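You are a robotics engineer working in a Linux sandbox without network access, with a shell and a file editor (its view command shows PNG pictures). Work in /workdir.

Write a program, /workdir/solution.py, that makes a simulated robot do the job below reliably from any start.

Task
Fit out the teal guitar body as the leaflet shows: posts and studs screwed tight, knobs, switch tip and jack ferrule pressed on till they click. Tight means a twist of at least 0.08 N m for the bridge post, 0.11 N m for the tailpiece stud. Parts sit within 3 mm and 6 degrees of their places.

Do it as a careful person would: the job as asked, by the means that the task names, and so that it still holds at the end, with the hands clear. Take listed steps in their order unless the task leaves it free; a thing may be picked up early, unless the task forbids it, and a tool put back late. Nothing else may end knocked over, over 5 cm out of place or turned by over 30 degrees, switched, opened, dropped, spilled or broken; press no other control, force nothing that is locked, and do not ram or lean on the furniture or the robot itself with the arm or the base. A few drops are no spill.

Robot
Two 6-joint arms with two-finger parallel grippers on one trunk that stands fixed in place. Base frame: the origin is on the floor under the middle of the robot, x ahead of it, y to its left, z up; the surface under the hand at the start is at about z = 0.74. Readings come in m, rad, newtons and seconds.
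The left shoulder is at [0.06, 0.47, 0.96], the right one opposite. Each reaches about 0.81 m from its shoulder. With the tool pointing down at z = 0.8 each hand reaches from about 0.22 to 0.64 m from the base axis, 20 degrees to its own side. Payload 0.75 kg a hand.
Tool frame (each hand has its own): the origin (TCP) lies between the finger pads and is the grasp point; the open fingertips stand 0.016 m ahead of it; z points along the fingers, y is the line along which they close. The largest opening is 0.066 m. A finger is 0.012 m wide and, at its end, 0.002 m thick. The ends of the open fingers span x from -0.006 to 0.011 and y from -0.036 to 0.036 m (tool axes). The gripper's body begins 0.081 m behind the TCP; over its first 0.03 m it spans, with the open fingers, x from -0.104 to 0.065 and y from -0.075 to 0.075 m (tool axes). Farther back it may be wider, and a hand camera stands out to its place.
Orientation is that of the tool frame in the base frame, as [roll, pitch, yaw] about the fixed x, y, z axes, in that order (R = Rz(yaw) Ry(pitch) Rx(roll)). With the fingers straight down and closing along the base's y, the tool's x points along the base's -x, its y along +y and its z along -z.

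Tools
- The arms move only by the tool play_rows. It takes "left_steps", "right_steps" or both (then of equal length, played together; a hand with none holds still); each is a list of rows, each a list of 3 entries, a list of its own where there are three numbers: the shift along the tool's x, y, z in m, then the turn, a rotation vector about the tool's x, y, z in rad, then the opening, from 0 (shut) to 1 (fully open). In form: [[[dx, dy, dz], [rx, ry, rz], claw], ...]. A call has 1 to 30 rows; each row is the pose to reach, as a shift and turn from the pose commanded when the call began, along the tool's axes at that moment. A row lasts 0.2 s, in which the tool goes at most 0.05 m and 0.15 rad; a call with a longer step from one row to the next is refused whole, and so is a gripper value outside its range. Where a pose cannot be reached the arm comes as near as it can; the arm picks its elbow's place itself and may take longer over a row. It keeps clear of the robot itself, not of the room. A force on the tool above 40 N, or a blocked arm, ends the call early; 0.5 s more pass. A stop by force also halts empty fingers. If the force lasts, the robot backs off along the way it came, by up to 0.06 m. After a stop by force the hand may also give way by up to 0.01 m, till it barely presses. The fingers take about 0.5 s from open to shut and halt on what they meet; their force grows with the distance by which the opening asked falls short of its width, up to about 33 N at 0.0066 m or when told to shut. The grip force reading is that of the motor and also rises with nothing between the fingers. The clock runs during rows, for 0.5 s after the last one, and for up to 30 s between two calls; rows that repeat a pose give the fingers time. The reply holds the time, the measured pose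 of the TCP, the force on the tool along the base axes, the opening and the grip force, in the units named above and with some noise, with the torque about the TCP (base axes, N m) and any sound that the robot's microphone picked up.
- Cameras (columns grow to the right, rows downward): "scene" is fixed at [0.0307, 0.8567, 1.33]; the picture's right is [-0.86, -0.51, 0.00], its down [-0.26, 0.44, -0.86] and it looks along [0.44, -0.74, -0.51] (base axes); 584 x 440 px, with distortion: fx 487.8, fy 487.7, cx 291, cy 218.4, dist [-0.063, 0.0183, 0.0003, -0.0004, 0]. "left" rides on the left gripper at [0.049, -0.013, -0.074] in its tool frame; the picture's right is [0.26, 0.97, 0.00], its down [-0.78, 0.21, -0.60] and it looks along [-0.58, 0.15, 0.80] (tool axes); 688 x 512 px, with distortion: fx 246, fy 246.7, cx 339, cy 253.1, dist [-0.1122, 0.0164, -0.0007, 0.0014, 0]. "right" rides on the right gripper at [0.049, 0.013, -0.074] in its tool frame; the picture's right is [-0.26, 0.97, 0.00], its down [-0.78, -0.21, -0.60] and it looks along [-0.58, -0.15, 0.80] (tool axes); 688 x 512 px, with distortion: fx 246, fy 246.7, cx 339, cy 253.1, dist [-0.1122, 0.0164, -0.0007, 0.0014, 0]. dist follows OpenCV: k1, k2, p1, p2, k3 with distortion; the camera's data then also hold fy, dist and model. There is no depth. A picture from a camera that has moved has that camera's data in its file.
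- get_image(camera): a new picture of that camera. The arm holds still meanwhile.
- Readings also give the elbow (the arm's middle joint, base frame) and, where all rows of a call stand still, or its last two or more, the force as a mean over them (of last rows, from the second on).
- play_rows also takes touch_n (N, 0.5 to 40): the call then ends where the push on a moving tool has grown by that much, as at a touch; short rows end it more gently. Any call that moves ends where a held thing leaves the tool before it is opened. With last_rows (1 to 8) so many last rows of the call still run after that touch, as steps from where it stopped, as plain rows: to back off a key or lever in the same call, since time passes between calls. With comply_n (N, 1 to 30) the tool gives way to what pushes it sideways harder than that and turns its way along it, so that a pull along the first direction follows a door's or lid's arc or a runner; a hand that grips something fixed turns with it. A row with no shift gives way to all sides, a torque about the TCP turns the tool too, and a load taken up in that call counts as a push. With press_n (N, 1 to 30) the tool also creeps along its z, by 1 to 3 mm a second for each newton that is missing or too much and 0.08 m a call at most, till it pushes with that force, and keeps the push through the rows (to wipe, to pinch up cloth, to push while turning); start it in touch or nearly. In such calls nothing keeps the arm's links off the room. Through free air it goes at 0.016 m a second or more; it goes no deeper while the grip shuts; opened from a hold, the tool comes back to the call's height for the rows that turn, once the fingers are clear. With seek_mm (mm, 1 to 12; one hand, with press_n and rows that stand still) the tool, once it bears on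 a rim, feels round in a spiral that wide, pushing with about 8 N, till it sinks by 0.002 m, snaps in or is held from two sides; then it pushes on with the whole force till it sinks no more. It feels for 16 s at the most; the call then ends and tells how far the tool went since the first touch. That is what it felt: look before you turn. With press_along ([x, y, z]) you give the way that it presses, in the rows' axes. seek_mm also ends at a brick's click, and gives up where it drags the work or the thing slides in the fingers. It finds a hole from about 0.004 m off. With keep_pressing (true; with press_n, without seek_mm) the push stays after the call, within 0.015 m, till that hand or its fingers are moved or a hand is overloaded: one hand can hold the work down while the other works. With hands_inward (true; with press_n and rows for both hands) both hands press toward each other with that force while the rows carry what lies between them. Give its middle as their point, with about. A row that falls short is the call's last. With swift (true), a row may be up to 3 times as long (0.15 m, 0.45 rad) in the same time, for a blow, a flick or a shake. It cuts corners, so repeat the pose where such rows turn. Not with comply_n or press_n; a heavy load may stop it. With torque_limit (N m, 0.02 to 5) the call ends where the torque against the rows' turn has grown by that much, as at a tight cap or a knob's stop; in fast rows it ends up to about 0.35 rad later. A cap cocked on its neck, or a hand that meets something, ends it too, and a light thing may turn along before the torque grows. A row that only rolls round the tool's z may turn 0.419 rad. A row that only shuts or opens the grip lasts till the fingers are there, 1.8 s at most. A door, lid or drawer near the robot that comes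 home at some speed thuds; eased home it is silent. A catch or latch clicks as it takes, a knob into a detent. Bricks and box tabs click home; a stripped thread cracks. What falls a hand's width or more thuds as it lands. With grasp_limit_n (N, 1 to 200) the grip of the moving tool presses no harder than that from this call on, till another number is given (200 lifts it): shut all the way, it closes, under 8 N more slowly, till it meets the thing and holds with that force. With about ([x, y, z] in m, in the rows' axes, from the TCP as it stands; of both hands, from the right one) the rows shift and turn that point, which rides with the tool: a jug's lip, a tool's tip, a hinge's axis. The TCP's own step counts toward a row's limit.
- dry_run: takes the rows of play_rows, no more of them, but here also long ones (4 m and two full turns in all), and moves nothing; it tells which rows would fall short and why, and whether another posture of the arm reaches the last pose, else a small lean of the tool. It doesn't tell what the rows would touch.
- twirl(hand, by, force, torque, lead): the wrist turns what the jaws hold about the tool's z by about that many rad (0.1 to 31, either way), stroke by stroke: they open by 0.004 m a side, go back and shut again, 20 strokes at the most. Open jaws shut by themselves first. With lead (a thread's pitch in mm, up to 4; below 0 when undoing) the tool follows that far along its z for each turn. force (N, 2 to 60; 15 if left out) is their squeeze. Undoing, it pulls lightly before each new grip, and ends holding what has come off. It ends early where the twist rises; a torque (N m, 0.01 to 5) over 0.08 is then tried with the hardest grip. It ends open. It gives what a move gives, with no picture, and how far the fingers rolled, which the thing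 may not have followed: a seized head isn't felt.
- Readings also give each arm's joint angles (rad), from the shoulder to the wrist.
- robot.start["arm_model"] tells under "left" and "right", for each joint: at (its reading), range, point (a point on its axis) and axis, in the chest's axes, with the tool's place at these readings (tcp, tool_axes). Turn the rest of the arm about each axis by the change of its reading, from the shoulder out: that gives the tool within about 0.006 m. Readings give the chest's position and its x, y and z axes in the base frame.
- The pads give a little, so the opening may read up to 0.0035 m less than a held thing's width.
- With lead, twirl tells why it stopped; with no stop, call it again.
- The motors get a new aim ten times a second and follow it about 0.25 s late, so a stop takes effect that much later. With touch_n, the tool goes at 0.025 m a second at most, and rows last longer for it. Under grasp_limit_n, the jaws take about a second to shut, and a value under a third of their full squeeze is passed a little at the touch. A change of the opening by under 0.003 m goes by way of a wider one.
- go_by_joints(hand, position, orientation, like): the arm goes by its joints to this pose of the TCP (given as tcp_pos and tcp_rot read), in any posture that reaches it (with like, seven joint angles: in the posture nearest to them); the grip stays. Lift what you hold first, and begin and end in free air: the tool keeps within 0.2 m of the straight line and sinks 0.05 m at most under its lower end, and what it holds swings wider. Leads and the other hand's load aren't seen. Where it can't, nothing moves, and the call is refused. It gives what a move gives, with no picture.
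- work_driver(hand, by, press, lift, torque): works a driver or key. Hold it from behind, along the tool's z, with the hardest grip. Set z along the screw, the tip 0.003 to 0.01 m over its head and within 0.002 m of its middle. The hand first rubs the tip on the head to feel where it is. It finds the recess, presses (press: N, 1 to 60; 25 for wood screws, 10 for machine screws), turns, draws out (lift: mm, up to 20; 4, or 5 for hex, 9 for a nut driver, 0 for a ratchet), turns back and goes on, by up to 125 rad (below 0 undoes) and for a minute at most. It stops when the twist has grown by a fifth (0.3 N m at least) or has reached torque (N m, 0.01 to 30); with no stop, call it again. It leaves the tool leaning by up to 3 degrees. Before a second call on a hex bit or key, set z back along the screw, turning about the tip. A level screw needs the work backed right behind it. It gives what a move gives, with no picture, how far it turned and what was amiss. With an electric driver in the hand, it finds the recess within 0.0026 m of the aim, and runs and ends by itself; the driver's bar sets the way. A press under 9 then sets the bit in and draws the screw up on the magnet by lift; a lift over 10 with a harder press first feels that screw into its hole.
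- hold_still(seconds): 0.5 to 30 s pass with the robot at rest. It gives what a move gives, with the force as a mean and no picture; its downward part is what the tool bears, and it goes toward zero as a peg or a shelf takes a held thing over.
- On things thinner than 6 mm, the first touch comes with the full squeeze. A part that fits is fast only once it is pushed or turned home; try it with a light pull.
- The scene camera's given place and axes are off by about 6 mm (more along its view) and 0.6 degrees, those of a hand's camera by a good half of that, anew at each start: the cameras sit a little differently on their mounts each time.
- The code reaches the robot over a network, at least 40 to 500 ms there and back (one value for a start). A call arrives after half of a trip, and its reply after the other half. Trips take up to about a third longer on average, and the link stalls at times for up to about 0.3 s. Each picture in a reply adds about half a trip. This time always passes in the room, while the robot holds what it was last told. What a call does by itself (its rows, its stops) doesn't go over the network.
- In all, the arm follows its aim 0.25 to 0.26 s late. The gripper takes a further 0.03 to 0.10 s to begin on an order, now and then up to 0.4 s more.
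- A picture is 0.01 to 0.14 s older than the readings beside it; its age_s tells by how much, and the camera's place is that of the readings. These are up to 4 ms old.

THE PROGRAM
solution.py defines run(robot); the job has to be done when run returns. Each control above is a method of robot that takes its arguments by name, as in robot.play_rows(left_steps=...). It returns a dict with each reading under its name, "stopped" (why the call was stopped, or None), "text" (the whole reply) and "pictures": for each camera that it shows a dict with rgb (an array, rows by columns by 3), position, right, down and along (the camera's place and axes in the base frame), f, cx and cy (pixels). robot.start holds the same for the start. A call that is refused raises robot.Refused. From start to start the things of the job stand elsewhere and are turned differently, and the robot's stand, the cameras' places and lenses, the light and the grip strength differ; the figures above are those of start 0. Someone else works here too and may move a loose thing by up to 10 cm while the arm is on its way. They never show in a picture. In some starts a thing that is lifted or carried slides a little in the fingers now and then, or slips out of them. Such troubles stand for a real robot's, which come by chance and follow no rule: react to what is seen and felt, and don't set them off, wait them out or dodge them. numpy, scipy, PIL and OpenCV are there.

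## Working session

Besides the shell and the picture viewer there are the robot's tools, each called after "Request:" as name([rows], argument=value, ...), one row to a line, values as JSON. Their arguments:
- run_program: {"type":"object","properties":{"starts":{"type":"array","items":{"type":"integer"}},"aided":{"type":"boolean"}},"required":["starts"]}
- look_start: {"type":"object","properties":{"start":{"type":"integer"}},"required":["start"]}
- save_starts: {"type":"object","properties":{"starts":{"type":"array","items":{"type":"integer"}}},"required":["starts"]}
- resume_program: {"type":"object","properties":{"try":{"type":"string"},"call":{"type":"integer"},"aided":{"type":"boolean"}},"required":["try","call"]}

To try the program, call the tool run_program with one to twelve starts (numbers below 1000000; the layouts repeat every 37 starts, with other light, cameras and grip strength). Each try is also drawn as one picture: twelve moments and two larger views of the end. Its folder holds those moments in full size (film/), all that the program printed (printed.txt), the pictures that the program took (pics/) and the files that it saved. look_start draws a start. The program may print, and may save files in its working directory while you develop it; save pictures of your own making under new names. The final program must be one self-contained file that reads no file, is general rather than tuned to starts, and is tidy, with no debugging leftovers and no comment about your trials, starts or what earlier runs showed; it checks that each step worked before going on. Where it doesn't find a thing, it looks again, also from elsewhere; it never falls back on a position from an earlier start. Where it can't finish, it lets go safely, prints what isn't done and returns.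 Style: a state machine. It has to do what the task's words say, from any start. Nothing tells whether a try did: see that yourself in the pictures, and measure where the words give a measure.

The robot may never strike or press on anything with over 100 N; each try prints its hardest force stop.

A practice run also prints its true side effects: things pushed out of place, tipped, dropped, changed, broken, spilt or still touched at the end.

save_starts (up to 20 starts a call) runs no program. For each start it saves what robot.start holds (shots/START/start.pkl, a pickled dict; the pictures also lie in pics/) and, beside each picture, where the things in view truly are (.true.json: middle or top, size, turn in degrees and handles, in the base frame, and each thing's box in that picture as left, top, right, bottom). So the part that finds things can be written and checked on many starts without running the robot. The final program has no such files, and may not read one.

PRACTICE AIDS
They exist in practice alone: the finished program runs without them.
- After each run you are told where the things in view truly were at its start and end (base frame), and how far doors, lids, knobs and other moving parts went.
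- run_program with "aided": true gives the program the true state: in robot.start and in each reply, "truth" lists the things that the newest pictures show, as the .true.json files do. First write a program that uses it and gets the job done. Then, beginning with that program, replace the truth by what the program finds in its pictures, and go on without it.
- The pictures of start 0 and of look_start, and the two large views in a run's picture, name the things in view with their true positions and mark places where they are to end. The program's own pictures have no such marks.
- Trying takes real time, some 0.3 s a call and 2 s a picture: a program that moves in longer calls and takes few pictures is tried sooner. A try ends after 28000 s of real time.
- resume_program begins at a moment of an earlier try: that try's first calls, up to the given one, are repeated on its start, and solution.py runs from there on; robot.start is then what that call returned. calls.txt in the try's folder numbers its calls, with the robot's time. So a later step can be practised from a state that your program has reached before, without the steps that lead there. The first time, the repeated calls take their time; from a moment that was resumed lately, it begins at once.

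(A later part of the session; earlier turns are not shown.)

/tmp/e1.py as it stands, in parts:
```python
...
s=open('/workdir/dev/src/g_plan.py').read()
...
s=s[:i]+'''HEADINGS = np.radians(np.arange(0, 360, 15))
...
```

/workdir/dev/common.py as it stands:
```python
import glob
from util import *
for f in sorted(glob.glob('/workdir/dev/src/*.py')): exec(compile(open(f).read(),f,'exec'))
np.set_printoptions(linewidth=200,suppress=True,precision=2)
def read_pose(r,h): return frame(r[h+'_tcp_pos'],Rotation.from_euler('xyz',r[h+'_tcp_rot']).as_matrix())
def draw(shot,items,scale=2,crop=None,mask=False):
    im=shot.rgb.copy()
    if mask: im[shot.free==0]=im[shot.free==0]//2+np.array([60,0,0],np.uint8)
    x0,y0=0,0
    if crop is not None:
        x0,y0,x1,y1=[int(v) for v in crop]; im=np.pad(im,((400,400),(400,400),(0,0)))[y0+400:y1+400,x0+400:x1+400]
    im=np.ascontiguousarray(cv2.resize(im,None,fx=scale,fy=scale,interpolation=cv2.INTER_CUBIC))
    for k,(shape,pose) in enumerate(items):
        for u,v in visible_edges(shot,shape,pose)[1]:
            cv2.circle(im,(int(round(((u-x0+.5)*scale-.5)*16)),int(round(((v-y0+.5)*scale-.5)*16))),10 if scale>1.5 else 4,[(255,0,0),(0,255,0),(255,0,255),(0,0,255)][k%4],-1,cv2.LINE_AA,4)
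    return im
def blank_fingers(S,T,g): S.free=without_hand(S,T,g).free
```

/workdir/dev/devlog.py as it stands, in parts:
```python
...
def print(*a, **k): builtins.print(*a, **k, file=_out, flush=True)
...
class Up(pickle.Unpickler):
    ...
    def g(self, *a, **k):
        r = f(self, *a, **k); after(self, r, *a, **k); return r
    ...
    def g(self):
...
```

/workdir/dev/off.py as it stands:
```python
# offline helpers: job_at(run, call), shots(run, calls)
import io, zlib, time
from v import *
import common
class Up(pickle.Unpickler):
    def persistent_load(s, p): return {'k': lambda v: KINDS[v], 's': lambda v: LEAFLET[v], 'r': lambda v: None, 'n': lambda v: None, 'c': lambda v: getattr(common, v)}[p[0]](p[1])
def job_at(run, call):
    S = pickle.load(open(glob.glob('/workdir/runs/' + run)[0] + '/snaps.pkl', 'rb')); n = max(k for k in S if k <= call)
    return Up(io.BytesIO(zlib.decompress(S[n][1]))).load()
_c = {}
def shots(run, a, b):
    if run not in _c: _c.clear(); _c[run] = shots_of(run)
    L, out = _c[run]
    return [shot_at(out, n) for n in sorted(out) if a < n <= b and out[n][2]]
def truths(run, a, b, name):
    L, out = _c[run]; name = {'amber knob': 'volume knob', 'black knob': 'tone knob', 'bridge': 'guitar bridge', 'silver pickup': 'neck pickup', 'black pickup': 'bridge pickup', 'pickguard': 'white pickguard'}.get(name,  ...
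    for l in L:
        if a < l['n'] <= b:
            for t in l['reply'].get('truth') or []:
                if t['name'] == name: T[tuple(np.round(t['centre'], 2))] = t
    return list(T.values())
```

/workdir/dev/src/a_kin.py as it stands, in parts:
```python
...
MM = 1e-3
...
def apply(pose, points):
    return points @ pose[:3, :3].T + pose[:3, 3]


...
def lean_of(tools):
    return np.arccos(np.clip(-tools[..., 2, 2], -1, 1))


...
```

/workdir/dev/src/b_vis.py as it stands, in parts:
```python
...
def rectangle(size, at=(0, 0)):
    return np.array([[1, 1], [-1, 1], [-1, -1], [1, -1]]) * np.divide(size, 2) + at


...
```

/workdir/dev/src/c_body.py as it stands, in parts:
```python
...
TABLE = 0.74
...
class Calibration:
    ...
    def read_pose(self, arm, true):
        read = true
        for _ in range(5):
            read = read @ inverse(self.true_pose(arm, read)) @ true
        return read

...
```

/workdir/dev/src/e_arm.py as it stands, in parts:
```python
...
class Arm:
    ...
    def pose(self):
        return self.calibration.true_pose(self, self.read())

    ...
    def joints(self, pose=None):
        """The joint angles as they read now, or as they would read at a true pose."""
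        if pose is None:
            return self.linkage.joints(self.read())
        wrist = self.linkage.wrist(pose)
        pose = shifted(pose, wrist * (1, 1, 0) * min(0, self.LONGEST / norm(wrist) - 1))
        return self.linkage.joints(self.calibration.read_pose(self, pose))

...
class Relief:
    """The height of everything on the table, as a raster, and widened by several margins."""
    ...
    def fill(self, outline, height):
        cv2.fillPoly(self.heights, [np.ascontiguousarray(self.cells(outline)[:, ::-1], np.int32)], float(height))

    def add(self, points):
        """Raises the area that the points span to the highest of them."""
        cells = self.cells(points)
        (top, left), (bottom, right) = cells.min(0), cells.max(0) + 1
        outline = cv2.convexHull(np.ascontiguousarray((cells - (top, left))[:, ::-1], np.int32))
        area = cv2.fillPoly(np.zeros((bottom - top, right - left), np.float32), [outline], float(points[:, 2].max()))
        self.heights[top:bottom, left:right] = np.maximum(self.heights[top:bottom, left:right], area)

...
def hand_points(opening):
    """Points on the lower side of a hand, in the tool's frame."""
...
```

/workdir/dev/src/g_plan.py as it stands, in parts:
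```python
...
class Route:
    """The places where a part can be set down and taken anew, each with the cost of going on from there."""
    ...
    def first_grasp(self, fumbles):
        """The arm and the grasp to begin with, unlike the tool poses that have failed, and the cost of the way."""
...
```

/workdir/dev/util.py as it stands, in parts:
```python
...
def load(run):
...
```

```bash
cd /workdir/dev; cat src/g_plan.py; sed -n '/^class Linkage/,/^class Calib/p' src/a_kin.py
```

```text
# ---------------------------------------------------------------- the way of a part to its seat

SPARE = 11 * MM     # by how much the fingers open beyond a part's width


@dataclass
class Grasp:
    tool: np.ndarray    # the tool's pose in the part's frame
    width: float
    cost: float
    seats: bool
    aside: float = 0.0  # how far the part lies off the middle of the open fingers


def grasp_on(kind, grip, pitch, roll=0.0, skew=0.0):
    """The tool leans about the line on which it closes by the pitch, and across it by the roll."""
    axes = rot_z(grip.heading + skew) @ rot_x(roll) @ rot_y(pitch) @ DOWN
    along_pad = FINGER_OFFSET - (kind.height < 4 * MM) * np.clip(20 * axes[2, 0], -3, 3) * MM
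    tool = frame((np.array(grip.point) + 3 * UP) * MM, axes) @ frame((-along_pad, 0, 3 * MM - FINGERTIP))
    half = (grip.width * MM + SPARE) / 2
    lowest = apply(tool, PAD_END + list(product((-4.9 * MM, 4.9 * MM), (-half, half), [0])))[:, 2].min()
    floor = min(grip.point[2], 3) if roll else grip.point[2]
    tool = shifted(tool, UP * (floor * MM - lowest))
    bite = kind.height - apply(tool, PAD_END)[2] - abs(np.sin(roll)) * grip.width * MM / 2
    cost = np.inf if roll and bite < 3 * MM else grip.cost + 1.5 * bool(roll or skew) + 12 * (roll ** 2 + skew ** 2)
    seats = grip.seats and not (roll or skew) and (abs(pitch) < 0.65 or bool(kind.waists))
    return Grasp(tool, grip.width * MM, cost, seats)


def grasps_on(kind):
    slants = np.radians([0, -11, 11, -22, 22] if kind.period == np.pi else [0])
    choices = product(kind.grips, np.radians(np.arange(-48, 49, 4)), slants, slants)
    return [grasp for grasp in (grasp_on(kind, *choice) for choice in choices) if grasp.cost < np.inf]


def rescue_grasps(kind):
    """Grasps from all sides, for a part that has fallen over or is hemmed in."""
    middle = kind.middle[2] / MM
    # How many mm deep and aside the fingertips come down, their turn about the part's axis, and what that costs.
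    ways = ((4, 0, 0, 1), (1.5, 0, 0, 4), (2.5, -4, 0, 5), (2.5, 4, 0, 5),
            (-1, 0, 0, 14), (-1, 0, -0.09, 15), (-1, 0, 0.09, 15))
    for grip, pitch, (depth, aside, turn, cost) in product(kind.grips, np.radians(np.arange(0, 360, 8)), ways):
        pinches = [(*waist, 0) for waist in kind.waists or [(middle, grip.width)]] + [(middle, 2 * middle, np.pi / 2)]
        for rank, (height, width, side) in enumerate(pinches):
            axes = rot_z(grip.heading + turn) @ rot_x(side) @ rot_y(pitch) @ DOWN
            tool = frame(np.array([*grip.point[:2], height]) * MM, axes) @ frame(depth * MM * UP - PAD_END)
            if (depth > 0 or not rank) and not kind.shape.holds(apply(tool, hand_points(width * MM)), -1.6).any():
                tool = tool @ frame((0, -aside * MM, 0))
                yield Grasp(tool, width * MM, cost + grip.cost + 3 * rank, False, aside * MM)


def release(kind, grasp):
    """The pose on a floor in which a part is let go: as upright as the hand allows, unless it would topple back."""
    tool, width = grasp.tool, grasp.width
    if lean_of(tool) < np.pi / 4:
        return np.eye(4)
    axis, corners = np.cross(UP, tool[:3, 2] + 1e-6), kind.shape.corners
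    angles = lean_of(tool) + np.radians(np.arange(-45, 46, 3))
    turns = Rotation.from_rotvec(np.outer(angles, axis / norm(axis))).as_matrix()
    energies = -((corners - kind.filling.mean(0)) @ turns[:, 2].T).min(0)
    axes = turns[np.argmax(np.diff(energies, append=1) > 0)]
    lowest = (np.r_[corners, apply(tool, hand_points(width + SPARE))] @ axes[2]).min()
    return frame(-axes @ kind.middle * (1, 1, 0) - lowest * UP, axes)


HEADINGS = np.radians(np.arange(0, 360, 15))


@dataclass
class Place:
    """A pose of a part, the cost of setting it down there, and for each heading the further cost if it topples."""
    pose: np.ndarray
    cost: float = 0.0
    toppling: tuple = (0,) * len(HEADINGS)


class Route:
    """The places where a part can be set down and taken anew, each with the cost of going on from there."""

    REGRASP, HOPELESS = 4.0, 25.0
    # Where to set a part down, on which floor, how many spots to try, and the costs of standing or laying it there.
    STAGES = [((0.37, 0), FACE, 3, 0, 30), ((0.37, 0), TABLE, 2, 3, 30),
              ((0.46, 0.36), TABLE, 2, 1, 5), ((0.46, -0.33), TABLE, 2, 1, 5)]

    def __init__(self, bench, part, step):
        self.bench, self.kind, self.relief = bench, part.kind, bench.relief(but=part)
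        self.start, self.seat = Place(part.pose), Place(bench.body @ step.seat())
        self.stages, self.grasps = list(self.find_stages(part)), grasps_on(part.kind)
        seating = [grasp for grasp in self.grasps if grasp.seats]
        at_seat = self.costs(self.seat, seating)
        at_stages = np.array([self.costs(stage, seating) for stage in self.stages])
        retaking = at_stages + [grasp.cost for grasp in seating] + self.REGRASP
        self.onward = np.full(len(self.stages), np.inf)
        for _ in range(3):
            remainder = np.minimum(at_seat, (at_stages + self.onward[:, None, None]).min(0))
            self.onward = (retaking + remainder).min((1, 2)) + [stage.cost for stage in self.stages]
        if tilt_of(part.pose) > 0.1 or self.costs(self.start, self.grasps).min() > self.HOPELESS:
            self.grasps += rescue_grasps(part.kind)

    def find_stages(self, part):
        """Free level places: in the middle, where both hands reach, and roomy ones at the sides."""
        body, kind = self.bench.body, self.kind
        spots = np.array(list(product(body[0, 3] + np.arange(-0.17, 0.1, 0.008), np.arange(-0.46, 0.46, 0.008), [0])))
        spots[:, 2] = self.bench.floors(spots)
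        rough = self.bench.relief(but=part)
        for hollow in BODY.hollows:
            rough.add(apply(body, hollow) + 2 * MM * UP)
        yaws = np.arange(0, kind.period or 0.1, np.pi / 6)
        for yaw, (anchor, floor, count, standing, laying) in product(yaws, self.STAGES):
            poses = np.array([frame(spot, rot_z(yaw)) for spot in spots[spots[:, 2] == floor]])
            poses = poses[rough.depths(kind.cloud * (1, 1, 0), poses)[:, 2] < 0.7 * MM]
            crowding = sum(rough.overlap(around(kind.radius + room, 24), poses) > MM for room in (0, 0.012, 0.024))
            distances = norm((poses[:, :2, 3] - anchor) * (0.6, 1), axis=1)
            near = poses[np.argsort(distances + 0.1 * abs(anchor[1]) * crowding)]
            for _ in range(count if kind.period else 2 * count):
                yield from (Place(pose, standing, laying + self.righting(pose)) for pose in near[:1])
                near = near[norm(near[:, :2, 3] - near[:1, :2, 3], axis=1) > 30 * MM]

    def righting(self, pose):
        """For each heading, the cost of getting at the top end of a part that has toppled about that way."""
        tool = frame(8 * MM * UP, rot_y(np.pi / 4) @ rot_x(np.pi)) @ frame(-PAD_END)
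        tools = np.array([frame(pose[:3, 3], rot_z(heading)) for heading in HEADINGS]) @ tool
        costs = np.min([arm.strain(tools) for arm in self.bench.arms], 0) + self.relief.cost(hand_points(0.03), tools)
        return gaussian_filter1d(np.minimum(costs, self.HOPELESS), 1.5, mode="wrap")

    def ease(self, arm, place, poses, tools, opening):
        """The cost of holding the part at each of an array of poses in the frame of a place."""
        poses = place.pose @ poses
        tools, headings = poses @ tools, np.arctan2(poses[..., 1, 2], poses[..., 0, 2])
        costs = arm.strain(tools) + 6 * lean_of(tools) ** 2 + 40 * tools[..., 2, 1] ** 2 * (not self.kind.period)
        costs += np.interp(headings, HEADINGS, place.toppling, period=2 * np.pi) * (poses[..., 2, 2] < np.cos(0.15))
        fine = (costs < np.inf) & (lean_of(tools) < 0.95)
        if fine.any():
            costs[fine] += self.relief.cost(hand_points(opening), tools[fine])
        return np.where(fine, costs, np.inf)

    def costs(self, place, grasps, releases=None):
        """For each arm and grasp, the cost of holding the part at a place, or in its pose of release there."""
        poses = self.kind.turns[:, None] @ np.array(releases or [np.eye(4)] * len(grasps))
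        tools, widths = np.array([grasp.tool for grasp in grasps]), np.array([grasp.width for grasp in grasps])
        costs = np.zeros((2, len(grasps)))
        for (n, arm), width in product(enumerate(self.bench.arms), set(widths)):
            these = widths == width
            costs[n, these] = self.ease(arm, place, poses[:, these], tools[these], width + SPARE).min(0)
        return costs

    def ways_on(self, grasps):
        """For the seat and each stage, for each arm and each grasp, the cost of the whole way by that place."""
        releases = [release(self.kind, grasp) for grasp in grasps]
        tilts = np.array([tilt_of(pose) for pose in releases])
        return np.array([self.costs(self.seat, grasps) + [0 if grasp.seats else np.inf for grasp in grasps]]
                        + [self.costs(stage, grasps, releases) + onward + 12 * tilts
                           for stage, onward in zip(self.stages, self.onward)])

    def easiest(self, arm, place, grasp, pose=np.eye(4)):
        """The easiest to hold among the part's equal poses in the frame of a place."""
        poses = self.kind.turns @ pose
        return poses[self.ease(arm, place, poses, grasp.tool, grasp.width + SPARE).argmin()]

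    def first_grasp(self, fumbles):
        """The arm and the grasp to begin with, unlike the tool poses that have failed, and the cost of the way."""
        taking = self.costs(self.start, self.grasps) + [grasp.cost for grasp in self.grasps]
        tools = self.start.pose @ self.kind.turns[:, None] @ np.array([grasp.tool for grasp in self.grasps])
        for fumble in fumbles:
            taking += 8 * np.maximum(0, 1 - norm((tools - fumble) * (2, 2, 2, 70), axis=(2, 3))).max(0)
        order = np.argsort(taking.min(0))
        handy = [n for rank, n in enumerate(order) if rank < 120 or self.grasps[n].seats]
        costs = taking[:, handy] + self.ways_on([self.grasps[n] for n in handy]).min(0)
        side, best = np.unravel_index(costs.argmin(), costs.shape)
        arm, grasp = self.bench.arms[side], self.grasps[handy[best]]
        return arm, replace(grasp, tool=self.easiest(arm, self.start, grasp) @ grasp.tool), costs.min()

    def destination(self, arm, hold, seats):
        """The best place to which to bring the part as it is held, and its pose in the frame of that place."""
        grasp = Grasp(inverse(hold), arm.gap, 0, seats)
        best = self.ways_on([grasp])[:, self.bench.arms.index(arm), 0]
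        if seats and best[0] <= best.min() + 1:
            return self.seat, self.easiest(arm, self.seat, grasp)
        stage = self.stages[best[1:].argmin()]
        return stage, self.easiest(arm, stage, grasp, release(self.kind, grasp))


class Linkage:
    """One arm's six joints: waist, shoulder, elbow, forearm roll, wrist pitch, wrist roll."""

    TOOL = np.array([[0.0, 0, 1], [0, 1, 0], [-1, 0, 0]])
    UPPER, BEND, FORE, HAND = 0.30594, 0.1961, 0.3, 0.19973

    def __init__(self, shoulder):
        self.shoulder = np.array(shoulder, float)

    def chain(self, q):
        """The tool's pose, a point on each joint's axis, and the axes."""
        waist = rot_z(q[0])
        elbow = self.shoulder + waist @ rot_y(q[1] + self.BEND)[:, 2] * self.UPPER
        fore = waist @ rot_y(q[1] + q[2] - np.pi / 2)
        wrist = elbow + fore[:, 0] * self.FORE
        hand = fore @ rot_x(q[3]) @ rot_y(q[4])
        tool = frame(wrist + hand[:, 0] * self.HAND, hand @ rot_x(q[5]) @ self.TOOL)
        points = np.array([self.shoulder, self.shoulder, elbow, wrist, wrist, wrist])
        return tool, points, np.array([UP, waist[:, 1], waist[:, 1], fore[:, 0], hand[:, 1], hand[:, 0]])

    def tool(self, q):
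        return self.chain(q)[0]

    def jacobian(self, q):
        tool, points, axes = self.chain(q)
        return np.r_[np.cross(axes, tool[:3, 3] - points).T, axes.T]

    def wrist(self, pose):
        """The way from the shoulder to the wrist."""
        return pose[..., :3, 3] - pose[..., :3, 2] * self.HAND - self.shoulder

    def stretch(self, pose):
        return norm(self.wrist(pose), axis=-1)

    def joints(self, pose):
        """The joint angles for a pose or an array of poses."""
        wrist, stretch = self.wrist(pose), self.stretch(pose)
        upper, fore, span = self.UPPER, self.FORE, np.clip(stretch, 0.02, self.UPPER + self.FORE - 1e-5)
        waist = np.arctan2(wrist[..., 1], wrist[..., 0])
        shoulder = (np.arccos(wrist[..., 2] / stretch) - self.BEND
                    - np.arccos((upper ** 2 + span ** 2 - fore ** 2) / (2 * upper * span)))
        elbow = np.pi + self.BEND - np.arccos((upper ** 2 + fore ** 2 - span ** 2) / (2 * upper * fore))
        dip = shoulder + elbow - np.pi / 2
        ahead = np.stack([np.cos(waist) * np.cos(dip), np.sin(waist) * np.cos(dip), -np.sin(dip)], -1)
        across = np.stack([-np.sin(waist), np.cos(waist), 0 * waist], -1)
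        m = np.stack([ahead, across, np.cross(ahead, across)], -2) @ pose[..., :3, :3] @ self.TOOL.T
        return np.stack([waist, shoulder, elbow, np.arctan2(m[..., 1, 0], -m[..., 2, 0]),
                         np.arccos(np.clip(m[..., 0, 0], -1, 1)), np.arctan2(m[..., 0, 1], m[..., 0, 2])], -1)
```

```bash
cd /workdir/dev; cat src/e_arm.py; grep -h "would meet\|out of reach" ../runs/02[2-7]*/out.txt | cut -c1-170 | sed 's/#[0-9]*//; s/row [0-9]*//g; s/short by.*//' | sort | uniq -c; grep -c "would meet" ../runs/02[2-7]*/out.txt | grep -v ":0"; cat > q.py <<'EOF'
import pickle,glob,numpy as np
for f in sorted(glob.glob('/workdir/runs/02[2-7]*/log.pkl')):
    L=pickle.load(open(f,'rb')); Q=np.array([l['reply'][h+'_joint angles'] for l in L for h in('left','right') if h+'_joint angles' in l['reply']])
    i=Q[:,3].argmax()
    if Q[i,3]>2.3: print(f[14:26],Q[i].round(2))
EOF
python3 q.py
```

```text
# ---------------------------------------------------------------- the arms

DOWN = np.diag([-1.0, 1, -1])
PAD_END = np.array([FINGER_OFFSET, 0, FINGERTIP])


class Arm:
    """Moves one hand through true poses and takes its pictures."""

    STIFFNESS = np.array([600, 290, 280, 250, 110, 35.0])
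    LONGEST = 0.6

    def __init__(self, robot, readings, calibration, name):
        self.robot, self.readings, self.calibration, self.name = robot, readings, calibration, name
        self.side = 1 if name == "left" else -1
        shoulder = np.add(readings["chest position"], readings["arm_model"][name]["point"][1])
        self.linkage = Linkage(shoulder.round(3))
        self.command, self.opening, self.clicked = self.read(), FULL_GAP, False
        self.mount = inverse(self.read()) @ camera_of(readings["pictures"][name])

    def reading(self, what):
        return np.array(self.readings[f"{self.name}_{what}"], float)

    def read(self):
        return frame(self.reading("tcp_pos"), Rotation.from_euler("xyz", self.reading("tcp_rot")).as_matrix())

    @property
    def pose(self):
        return self.calibration.true_pose(self, self.read())

    @property
    def gap(self):
        return float(self.reading("finger_gap"))

    def joints(self, pose=None):
        """The joint angles as they read now, or as they would read at a true pose."""
        if pose is None:
            return self.linkage.joints(self.read())
        wrist = self.linkage.wrist(pose)
        pose = shifted(pose, wrist * (1, 1, 0) * min(0, self.LONGEST / norm(wrist) - 1))
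        return self.linkage.joints(self.calibration.read_pose(self, pose))

    def strain(self, poses):
        """How awkward poses are for the arm; infinite where they are out of its range."""
        q, stretch = self.linkage.joints(poses), self.linkage.stretch(poses)
        shares = np.maximum(0, [(stretch - 0.57) / 0.026, (0.24 - stretch) / 0.08, (abs(q[..., 3]) - 1.2) / 1.2,
                                (0.6 - q[..., 4]) / 0.3, (q[..., 4] - 1.85) / 0.22, (abs(q[..., 5]) - 2.3) / 0.58])
        costs = (shares ** 2 + 8 * shares ** 12).sum(0) + 0.1 * abs(q[..., 5])
        stooping = np.maximum(0, q[..., 1] - 1.17) / 0.012
        return np.where(shares.max(0) < 1, costs + stooping ** 2, np.inf)

    def over(self, point, yaw=None, lean=0.0):
        """The pose that points down at a point, leaning away from the shoulder."""
        x, y, _ = point - self.linkage.shoulder
        outward, yaw = np.arctan2(y, x), -0.26 * self.side if yaw is None else yaw
        return frame(point, rot_z(outward) @ rot_y(-lean) @ rot_z(yaw - outward) @ DOWN)

    def call(self, control, **arguments):
        reply = getattr(self.robot, control)(**arguments)
        self.readings.update(reply)
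        heard = str(reply.get("heard"))
        self.clicked = (self.clicked or "snap" in heard) and heard.rfind("pop") <= heard.rfind("snap")
        return reply

    def picture(self):
        return Shot(self.robot.get_image(camera=self.name)["pictures"][self.name])

    def look(self):
        shot, pose = self.picture(), self.pose
        shot.camera = pose @ self.mount
        return without_hand(shot, pose, self.gap)

    def find_mount(self):
        """Finds the camera's place on the hand from the outline of the open fingers."""
        shot = self.picture()
        shot.camera = self.mount
        fit = fit_shape([shot], finger_shape(self.gap), np.eye(4), looseness(5, 0.22),
                        (30, 20, 12, 7, 4, 2, 1.5), self.mount[:3, 3])
        if fit.support > 0.85:
            self.mount = inverse(fit.pose) @ self.mount
        return fit.support > 0.85

    def lags(self, q):
        """By how much an aim must lead each joint: against its weight, and against its friction."""
        tool, points, _ = self.linkage.chain(q)
        reach, forearm = norm((points[3] + tool[:3, 3] - 2 * points[0])[:2]) / 2, norm((points[3] - points[2])[:2])
        return (np.array([0, -0.04 * reach, -0.03 * forearm, 0, 0, 0]),
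                np.array([0.0015, 0.003 + 0.021 * reach, 0.005, 0.002, 0.002, 0.002]))

    def aim(self, pose, push=0.0, sinking=1):
        """The command with which the hand sinks (or rises) to a pose and bears down there with a force."""
        q = self.joints(pose)
        weight, friction = self.lags(q)
        give = push * self.linkage.jacobian(q)[2] / self.STIFFNESS
        return self.linkage.tool(q + weight + sinking * friction * np.eye(6)[1] - give)

    def play(self, commands, **options):
        """Leads the command through the given ones; tells whether it got to the end."""
        for first in range(0, len(commands), 30):
            steps, claw = inverse(self.command) @ np.array(commands[first:first + 30]), self.opening / FULL_GAP
            rows = [[step[:3, 3].tolist(), rot_vector(step[:3, :3]).tolist(), claw] for step in steps]
            reply = self.call("play_rows", **{f"{self.name}_steps": rows}, **options)
            if reply["stopped"] or "out of reach" in reply["text"]:
                self.jump(self.aim(self.pose, sinking=0))
                return False
            self.command = commands[first + len(steps) - 1]
        return True

    def slide(self, *commands, step=30 * MM, **options):
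        """Leads the command along straight lines."""
        rows = []
        for start, end in zip((self.command, *commands), commands):
            twist = twist_between(start, end)
            count = int(max(norm(twist[:3]) / step, norm(twist[3:]) / 0.145)) + 1
            rows += [twisted(start, twist * k / count) for k in range(1, count)] + [end]
        return self.play(rows, **options)

    def miss(self, pose, point=PAD_END):
        """The twist that is left from the tool to a pose, taken at a point of the tool."""
        return twist_between(self.pose @ frame(point), pose @ frame(point))

    def rise(self, by, step=12 * MM, way=UP):
        """Takes up the shoulder's slack and goes up."""
        return self.slide(*(self.aim(shifted(self.pose, way * height), sinking=-1) for height in (0, by)), step=step)

    def jump(self, command):
        """Sets the command outright. Rows only ever add to it, and after a stop it is not known exactly."""
        q, s = self.linkage.joints(command), -self.side
        try:
            done = not self.call("go_by_joints", hand=self.name, position=command[:3, 3].tolist(),
                                 orientation=Rotation.from_matrix(command[:3, :3]).as_euler("xyz").tolist(),
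                                 like=[s * q[0], q[1], 0.0, q[2], s * q[3], q[4], s * q[5]])["stopped"]
        except self.robot.Refused:
            done = False
        self.command = command if done else self.aim(self.pose, sinking=0)
        return done

    def swing(self, pose):
        """Goes by the joints, through free air."""
        goal = self.joints(pose)
        weight, friction = self.lags(goal)
        command = self.linkage.tool(goal + weight + friction * np.sign(goal - self.joints()))
        return self.jump(command) or self.slide(command) and self.jump(command)

    def grip(self, opening, **options):
        self.opening = float(np.clip(opening, 0, FULL_GAP))
        return self.play([self.command], **options)

    def roll(self, angle, axis, opening, pace, **options):
        """Sets the fingers and turns them about a line through the wrist; tells why it stopped early, if it did."""
        def turned(by):
            return twisted(np.eye(4), np.r_[0, 0, 0, by * axis], -self.linkage.HAND * UP)
        before, self.opening = self.joints()[5], opening
        turns = np.linspace(0, angle, min(30, int(abs(angle) / pace) + 2))
        rows = [[turned(by)[:3, 3].round(7).tolist(), (by * axis).tolist(), opening / FULL_GAP] for by in turns]
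        stop = self.call("play_rows", **{f"{self.name}_steps": rows}, **options)["stopped"] or ""
        self.command = self.command @ turned(self.joints()[5] - before if stop else angle)
        if stop:
            self.jump(self.command if "torque" in stop else self.aim(self.pose, sinking=0))
        return stop

    def travel(self, goal, relief, points, margin):
        """Goes up, across and down to a pose, so that the tool's points clear the relief by a margin."""
        start, shares = self.pose, np.linspace(0, 1, 81)
        first, last = self.linkage.joints(start), self.linkage.joints(goal)
        path = np.array([self.linkage.tool(first + share * (last - first)) for share in shares])
        path[:, :3, 3] = start[:3, 3] + shares[:, None] * (goal - start)[:3, 3]
        turn = max(norm(twist_between(a, b)[3:]) for a, b in zip(path, path[1:]))
        stride = int(np.clip(min(0.135 / (turn + 1e-6), 80 * 36 * MM / (norm((goal - start)[:3, 3]) + 1e-6)), 1, 80))
        path[:, 2, 3] += np.maximum(0, relief.overlap(points, path) + margin)
        path[-1, 2, 3] = max(path[-1, 2, 3], goal[2, 3] + 12 * MM)
        path[:, 2, 3] = maximum_filter1d(path[:, 2, 3], 4 * stride + 1)
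        rising = [self.aim(pose, sinking=-1) for pose in (start, path[0], path[0]) if (path[0] - start)[2, 3] > 5 * MM]
        across = [self.aim(pose, sinking=0) for pose in path[::-stride][::-1]]
        sinking = [self.aim(shifted(goal, UP * height)) for height in np.array([60, 35, 18, 7, 0]) * MM
                   if height <= path[-1, 2, 3] - goal[2, 3] + 1e-6]
        return self.slide(*rising, *across, self.aim(path[-1], sinking=-0.5), *sinking, step=45 * MM)


def camera_of(picture):
    left, _, right = np.linalg.svd(np.array([picture["right"], picture["down"], picture["along"]], float).T)
    return frame(picture["position"], left @ right)


# ---------------------------------------------------------------- room for the hands

class Relief:
    """The height of everything on the table, as a raster, and widened by several margins."""

    LOW, CELL, SIZE = np.array([0.0, -0.9]), 1.5 * MM, (700, 1200)
    MARGINS = {1: 30.0, 2: 1.5, 4: 0.4, 7: 0.15}    # cells, and the cost of coming that near

    def __init__(self):
        self.heights = np.full(self.SIZE, TABLE, np.float32)
        self.fill(rectangle((0.335, 1.32)), 0.835)      # the robot's own stand

    def cells(self, points):
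        cells = ((points[..., :2] - self.LOW) / self.CELL).round().astype(np.int32)
        return np.clip(cells, 0, np.subtract(self.SIZE, 1))

    def fill(self, outline, height):
        cv2.fillPoly(self.heights, [np.ascontiguousarray(self.cells(outline)[:, ::-1], np.int32)], float(height))

    def add(self, points):
        """Raises the area that the points span to the highest of them."""
        cells = self.cells(points)
        (top, left), (bottom, right) = cells.min(0), cells.max(0) + 1
        outline = cv2.convexHull(np.ascontiguousarray((cells - (top, left))[:, ::-1], np.int32))
        area = cv2.fillPoly(np.zeros((bottom - top, right - left), np.float32), [outline], float(points[:, 2].max()))
        self.heights[top:bottom, left:right] = np.maximum(self.heights[top:bottom, left:right], area)

    def buries(self, points):
        """The share of the points that lie under the surface."""
        cells = self.cells(points)
        return (self.heights[cells[..., 0], cells[..., 1]] > points[..., 2]).mean(-1)

    @cached_property
    def layers(self):
        discs = [cv2.getStructuringElement(cv2.MORPH_ELLIPSE, (2 * n + 1, 2 * n + 1)) for n in self.MARGINS]
        return np.dstack([cv2.dilate(self.heights, disc) for disc in discs])

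    def depths(self, points, poses):
        """For each pose and margin, how deep the deepest of the points lies."""
        placed = points @ np.swapaxes(poses[:, :3, :3], 1, 2) + poses[:, None, :3, 3]
        cells = self.cells(placed)
        return (self.layers[cells[..., 0], cells[..., 1]] - placed[..., 2:].astype(np.float32)).max(1)

    def overlap(self, points, poses):
        return self.depths(points, poses)[:, -1]

    def cost(self, points, poses):
        """The fingertips may just reach the floor; anything deeper counts."""
        depths = np.maximum(self.depths(points, poses) / MM - 2, 0)
        return np.minimum(depths, 1) @ list(self.MARGINS.values()) + 3 * depths[:, 0]


def way_out(tool):
    """The steepest way up that keeps a part midway between the fingers, for a unit of height."""
    closing = tool[:3, 1]
    return (UP - closing * closing[2]) / max(0.3, 1 - closing[2] ** 2)


def hand_points(opening):
    """Points on the lower side of a hand, in the tool's frame."""
    corners = np.array([[(4.9, 0, 16), (-4.9, 0, 16), (-4.9, 2, 16), (4.9, 2, 16)],
                        [(21, 4.5, -38), (-24.5, 5.3, -38), (-18, 26, -38), (21, 26, -38)]], float)
    corners = np.concatenate([corners, (corners + np.roll(corners, 1, 1)) / 2], 1)
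    finger = np.concatenate([corners[0] + share * (corners[1] - corners[0]) for share in np.linspace(0, 1, 7) ** 1.5])
    finger = finger * MM + (FINGER_OFFSET, opening / 2, 0)
    housing = [(x, y, -72) for x in (-108, -70, -35, 0, 35) for y in (-78, -40, 0, 40, 78) if x > -50 or abs(y) < 50]
    housing += [(68, y, -64) for y in (-35, 0, 35)]
    return np.r_[finger, finger * (1, -1, 1), np.array(housing) * MM]


     33    ! play_rows: right hand out of reach, approached as far as the arm can:  (: joint 2 at its end (1 is at the shoulder); 
     12    ! play_rows: right hand out of reach, approached as far as the arm can:  (: the arm would meet the robot's body; 
../runs/022_start12/out.txt:3
../runs/027_start86/out.txt:9
022_start10/ [ 0.52  0.33  0.    2.3  -0.6   0.59  2.16]
022_start12/ [ 0.27  0.24  0.    2.54 -0.04  0.56 -0.09]
022_start13/ [0.58 0.07 0.   2.43 0.07 0.65 1.89]
022_start14/ [ 0.45  0.17  0.    2.54 -0.16  0.42 -1.07]
022_start15/ [0.1  0.25 0.   2.46 0.09 0.47 0.08]
022_start2/l [ 0.44  0.28  0.    2.44 -0.08  0.44 -0.  ]
022_start6/l [0.04 0.3  0.   2.33 0.06 0.58 0.04]
022_start8/l [-0.59  0.34  0.    2.47  1.03  0.58  0.62]
023_start14/ [0.12 0.13 0.   2.62 0.   0.36 1.42]
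023_start16/ [ 0.24  0.31  0.    2.3  -0.04  0.54  1.03]
023_start17/ [-0.03 -0.11  0.    2.66 -0.01  0.61 -1.33]
023_start18/ [ 0.34  0.28  0.    2.45  0.56  0.56 -2.31]
023_start19/ [ 0.52  0.33  0.    2.51 -0.57  0.63 -0.43]
023_start20/ [0.34 0.21 0.   2.61 0.07 0.46 0.13]
023_start21/ [-0.02  0.38  0.    2.54  1.98  0.48  0.83]
023_start22/ [ 0.08  0.2   0.    2.59 -0.07  0.45  0.14]
023_start23/ [-0.18  0.21  0.    2.59  0.03  0.55  0.07]
023_start52/ [0.1  0.27 0.   2.46 0.08 0.44 0.1 ]
025_start41/ [ 1.    0.32  0.    2.38 -0.8   0.58  2.24]
025_start46/ [-0.04  0.26  0.    2.45  0.01  0.54 -0.03]
025_start48/ [0.58 0.21 0.   2.44 0.06 0.47 0.03]
025_start51/ [-0.19  0.27  0.    2.36 -0.02  0.48  0.11]
025_start54/ [0.2  0.33 0.   2.34 0.02 0.52 0.03]
025_start55/ [ 0.34  0.26  0.    2.44  0.55  0.56 -2.3 ]
025_start56/ [ 0.55  0.3   0.    2.49 -0.45  0.62 -0.51]
026_start41/ [ 1.    0.32  0.    2.38 -0.79  0.59  2.24]
026_start45/ [-0.69  0.27  0.    2.47  1.01  0.76  0.58]
026_start51/ [-0.19  0.27  0.    2.35 -0.01  0.48  0.1 ]
026_start56/ [0.62 0.25 0.   2.36 0.06 0.53 0.1 ]
026_start88/ [-0.19  0.3   0.    2.35 -0.01  0.47  0.11]
026_start93/ [0.63 0.26 0.   2.36 0.05 0.53 0.12]
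027_start125 [ 0.44  0.19  0.    2.54 -0.16  0.4  -1.08]
027_start76/ [ 0.8   0.43  0.    2.54 -1.7   0.7  -0.2 ]
027_start79/ [ 0.28  0.3   0.    2.41 -0.02  0.55 -0.02]
027_start80/ [0.04 0.29 0.   2.33 0.06 0.58 0.05]
027_start81/ [ 0.28  0.3   0.    2.39 -0.01  0.51  0.  ]
027_start82/ [-0.69  0.26  0.    2.46  1.    0.78  0.59]
027_start86/ [ 0.27  0.24  0.    2.54 -0.04  0.56 -0.11]
027_start87/ [0.58 0.07 0.   2.43 0.07 0.64 1.89]
```

```bash
cd /workdir/dev; cat > q.py <<'EOF'
from off import *
# for the "would meet" events and for all other low poses near the robot: smallest x of hand points and of the wrist, with their y,z
HP=hand_points(0.03)
rows=[]
for f in sorted(glob.glob('/workdir/runs/0[12]*/log.pkl')):
    try: L=pickle.load(open(f,'rb'))
    except Exception: continue
    for l in L:
        for h in ('left','right'):
            if h+'_steps' in l['args'] and h+'_tcp_pos' in l['reply'] and l['reply'][h+'_tcp_pos'][0]<.33 and l['reply'][h+'_tcp_pos'][2]<.8:
                T=read_pose(l['reply'],h); P=apply(T,HP); i=P[:,0].argmin(); w=apply(T,np.array([0,0,-.2]))
                rows.append((f[14:26],l['n'],'MEET' if 'would meet' in l['reply'].get('text','') else '',P[i]/MM,w/MM,HP[i]/MM))
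print(len(rows))
for r in rows:
    if r[2]: print(*r[:3],r[3].round(),r[4].round(),r[5].round())
seen=set()
for key in (3,4):
  print('--')
  for r in sorted(rows,key=lambda r:r[key][0]):
    if (key,r[0]) not in seen and len([s for s in seen if s[0]==key])<10: seen.add((key,r[0])); print(*r[:3],r[3].round(),r[4].round(),r[5].round())
EOF
python3 q.py
```

```text
Traceback (most recent call last):
  File "/workdir/dev/q.py", line 12, in <module>
    rows.append((f[14:26],l['n'],'MEET' if 'would meet' in l['reply'].get('text','') else '',P[i]/MM,w/MM,HP[i]/MM))
                          ~^^^^^
KeyError: 'n'
```

View /workdir/runs/027_start86/film.png

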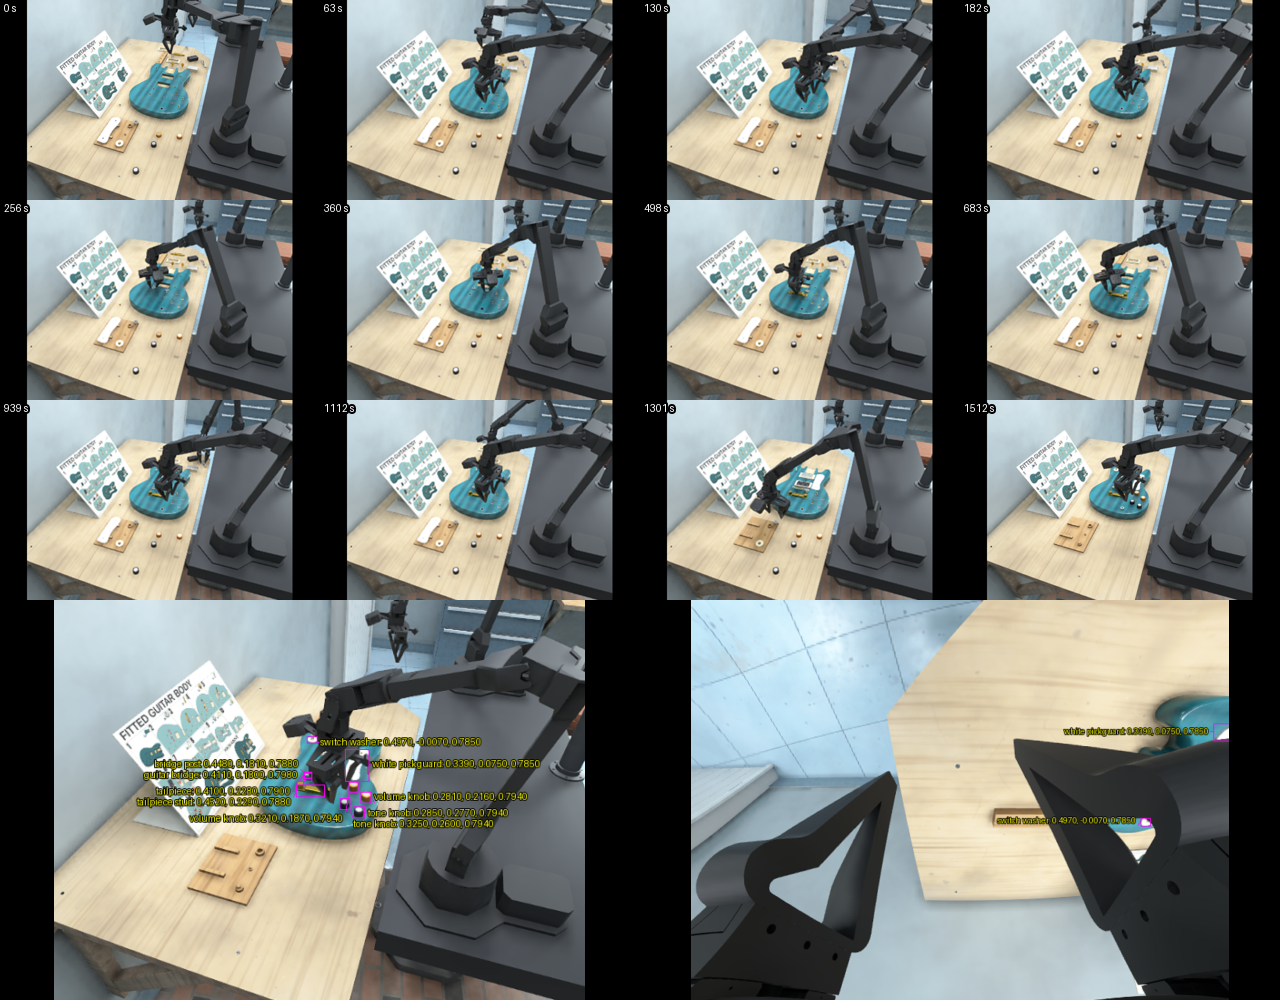

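```bash
cd /workdir/dev; sed -i "s#runs/0\[12\]\*#runs/02*#" q.py; python3 q.py
```

```text
864
022_start12/ 450 MEET [ 144. -232.  834.] [ 227. -229.  964.] [-35.  78. -72.]
022_start12/ 451 MEET [ 144. -232.  834.] [ 227. -229.  963.] [-35.  78. -72.]
022_start12/ 453 MEET [ 144. -231.  834.] [ 227. -229.  963.] [-35.  78. -72.]
027_start86/ 441 MEET [ 164. -272.  841.] [ 265. -316.  949.] [ 35. -78. -72.]
027_start86/ 443 MEET [ 164. -273.  841.] [ 265. -316.  949.] [ 35. -78. -72.]
027_start86/ 445 MEET [ 164. -273.  841.] [ 265. -316.  949.] [ 35. -78. -72.]
027_start86/ 447 MEET [ 165. -273.  841.] [ 265. -316.  949.] [ 35. -78. -72.]
027_start86/ 451 MEET [ 167. -273.  835.] [ 266. -318.  943.] [ 35. -78. -72.]
027_start86/ 453 MEET [ 168. -272.  834.] [ 266. -318.  943.] [ 35. -78. -72.]
027_start86/ 455 MEET [ 168. -272.  834.] [ 267. -319.  943.] [ 35. -78. -72.]
027_start86/ 457 MEET [ 168. -272.  835.] [ 267. -318.  944.] [ 35. -78. -72.]
027_start86/ 459 MEET [ 168. -272.  835.] [ 267. -318.  944.] [ 35. -78. -72.]
--
023_start21/ 678  [105.   7. 870.] [234.   9. 984.] [-108.  -40.  -72.]
022_start12/ 448  [ 143. -232.  853.] [ 226. -229.  982.] [-35.  78. -72.]
023_start23/ 54  [ 159. -182.  839.] [ 245. -195.  966.] [ 35.  78. -72.]
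027_start86/ 439  [ 164. -271.  845.] [ 264. -315.  953.] [ 35. -78. -72.]
023_start22/ 563  [ 170. -166.  833.] [ 254. -224.  971.] [-108.   40.  -72.]
023_start20/ 732  [175. 374. 832.] [265. 398. 958.] [ 68. -35. -64.]
027_start84/ 898  [179.  60. 858.] [262.  63. 987.] [ 35. -78. -72.]
022_start10/ 771  [180.  86. 829.] [263.  66. 957.] [ 35. -78. -72.]
023_start19/ 720  [ 183. -424.  835.] [ 271. -350.  938.] [ 35.  78. -72.]
026_start41/ 90  [ 183. -261.  804.] [ 209. -234.  956.] [ 68. -35. -64.]
--
026_start41/ 90  [ 183. -261.  804.] [ 209. -234.  956.] [ 68. -35. -64.]
025_start41/ 89  [ 185. -261.  801.] [ 209. -235.  953.] [ 68. -35. -64.]
022_start12/ 470  [ 144. -231.  833.] [ 225. -229.  964.] [-35.  78. -72.]
023_start21/ 681  [108.   7. 845.] [234.   8. 962.] [-108.  -40.  -72.]
023_start23/ 50  [ 160. -183.  843.] [ 245. -196.  971.] [ 35.  78. -72.]
027_start86/ 570  [178.  33. 818.] [248.  51. 955.] [ 68. -35. -64.]
023_start22/ 562  [ 170. -165.  837.] [ 254. -225.  975.] [-108.   40.  -72.]
026_start45/ 542  [ 215. -618.  752.] [ 255. -630.  919.] [-108.  -40.  -72.]
020_start8/l 565  [ 218. -617.  750.] [ 255. -630.  918.] [-108.  -40.  -72.]
027_start82/ 579  [ 216. -618.  757.] [ 256. -631.  924.] [-108.  -40.  -72.]
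```

```bash
cd /workdir/dev; cat > q.py <<'EOF'
from off import *
import common
def stand(x,z):
    def init(self):
        self.heights = np.full(self.SIZE, TABLE, np.float32); self.fill(rectangle((2*x, 1.32)), z)
    Relief.__init__=init
for run,n in (('027_start86',436),('022_start12',445),('023_start23',50),('023_start21',678),('023_start22',562),('027_start86',570),('023_start20',732)):
    for x,z in ((.1675,.835),(.172,.845),(.176,.848)):
        stand(x,z)
        try: j=job_at(run,n)
        except Exception as e: print(run,e); break
        r=Route(j.bench,j.part,j.step); a,g,c=r.first_grasp([]); T=j.part.pose@g.tool; P=apply(T,hand_points(.03)); 
        print(run,j.step.kind.name,(j.part.pose[:3,3]/MM).round(),x,z,a.name,'cost %.1f g %.1f lean %.0f'%(c,g.cost,np.degrees(lean_of(T))),(P[P[:,0].argmin()]/MM).round(),a.linkage.joints(T))
EOF
python3 q.py
```

```text
027_start86 bridge [ 235. -248.  741.] 0.1675 0.835 right cost 6.4 g 0.0 lean 20 [ 163. -278.  839.] [0.64 0.31 2.47 0.91 0.43 0.96]
027_start86 bridge [ 235. -248.  741.] 0.172 0.845 right cost 6.7 g 1.9 lean 11 [ 167. -243.  847.] [0.83 0.38 2.24 0.12 0.71 1.9 ]
027_start86 bridge [ 235. -248.  741.] 0.176 0.848 right cost 6.7 g 1.9 lean 11 [ 167. -243.  847.] [0.83 0.38 2.24 0.12 0.71 1.9 ]
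022_start12 bridge [ 235. -248.  740.] 0.1675 0.835 right cost 6.4 g 0.0 lean 20 [ 163. -278.  838.] [0.64 0.32 2.47 0.92 0.43 0.95]
022_start12 bridge [ 235. -248.  740.] 0.172 0.845 right cost 6.8 g 1.9 lean 11 [ 167. -243.  846.] [0.83 0.38 2.23 0.12 0.7  1.9 ]
022_start12 bridge [ 235. -248.  740.] 0.176 0.848 right cost 6.8 g 1.9 lean 11 [ 167. -243.  846.] [0.83 0.38 2.23 0.12 0.7  1.9 ]
023_start23 bridge post [ 243. -197.  739.] 0.1675 0.835 right cost 4.0 g 0.0 lean 0 [ 160. -185.  840.] [ 0.98  0.38  2.18  0.    0.59 -0.07]
023_start23 bridge post [ 243. -197.  739.] 0.172 0.845 right cost 4.2 g 0.0 lean 4 [ 184. -162.  836.] [0.94 0.39 2.15 0.09 0.64 0.86]
023_start23 bridge post [ 243. -197.  739.] 0.176 0.848 right cost 4.3 g 0.0 lean 4 [ 184. -162.  836.] [0.94 0.39 2.15 0.09 0.64 0.86]
023_start21 black knob [214.  -2. 740.] 0.1675 0.835 left cost 0.2 g 0.0 lean 4 [102.  13. 839.] [-1.23  0.77  1.41 -0.08  0.96  1.72]
023_start21 black knob [214.  -2. 740.] 0.172 0.845 left cost 0.8 g 0.0 lean 12 [122. -39. 854.] [-1.18  0.82  1.33 -0.22  1.09  2.1 ]
023_start21 black knob [214.  -2. 740.] 0.176 0.848 left cost 1.2 g 0.0 lean 16 [129. -39. 860.] [-1.15  0.85  1.29 -0.28  1.14  2.15]
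023_start22 silver pickup [ 264. -248.  739.] 0.1675 0.835 right cost 0.4 g 0.0 lean 4 [ 172. -165.  837.] [ 0.88  0.31  2.27 -0.12  0.59 -1.1 ]
023_start22 silver pickup [ 264. -248.  739.] 0.172 0.845 right cost 0.4 g 0.0 lean 4 [ 177. -176.  853.] [ 0.79  0.29  2.31  0.13  0.52 -1.41]
023_start22 silver pickup [ 264. -248.  739.] 0.176 0.848 right cost 0.4 g 0.0 lean 4 [ 177. -176.  853.] [ 0.79  0.29  2.31  0.13  0.52 -1.41]
027_start86 pickup ring [245.  52. 741.] 0.1675 0.835 left cost 0.3 g 0.0 lean 0 [180.  87. 823.] [-1.15  0.67  1.62  0.    0.85 -1.15]
027_start86 pickup ring [245.  52. 741.] 0.172 0.845 left cost 0.4 g 0.0 lean 4 [186.  87. 828.] [-1.12  0.69  1.59 -0.08  0.89 -1.07]
027_start86 pickup ring [245.  52. 741.] 0.176 0.848 left cost 0.5 g 0.0 lean 4 [186.  87. 828.] [-1.12  0.69  1.59 -0.08  0.89 -1.07]
023_start20 black knob [231. 403. 741.] 0.1675 0.835 left cost 0.5 g 0.0 lean 8 [170. 384. 834.] [-0.36  0.2   2.61 -0.02  0.47 -0.06]
023_start20 black knob [231. 403. 741.] 0.172 0.845 left cost 0.7 g 0.0 lean 12 [183. 369. 837.] [-0.3   0.23  2.56 -0.11  0.55 -0.18]
023_start20 black knob [231. 403. 741.] 0.176 0.848 left cost 0.7 g 0.0 lean 12 [183. 369. 837.] [-0.3   0.23  2.56 -0.11  0.55 -0.18]
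```

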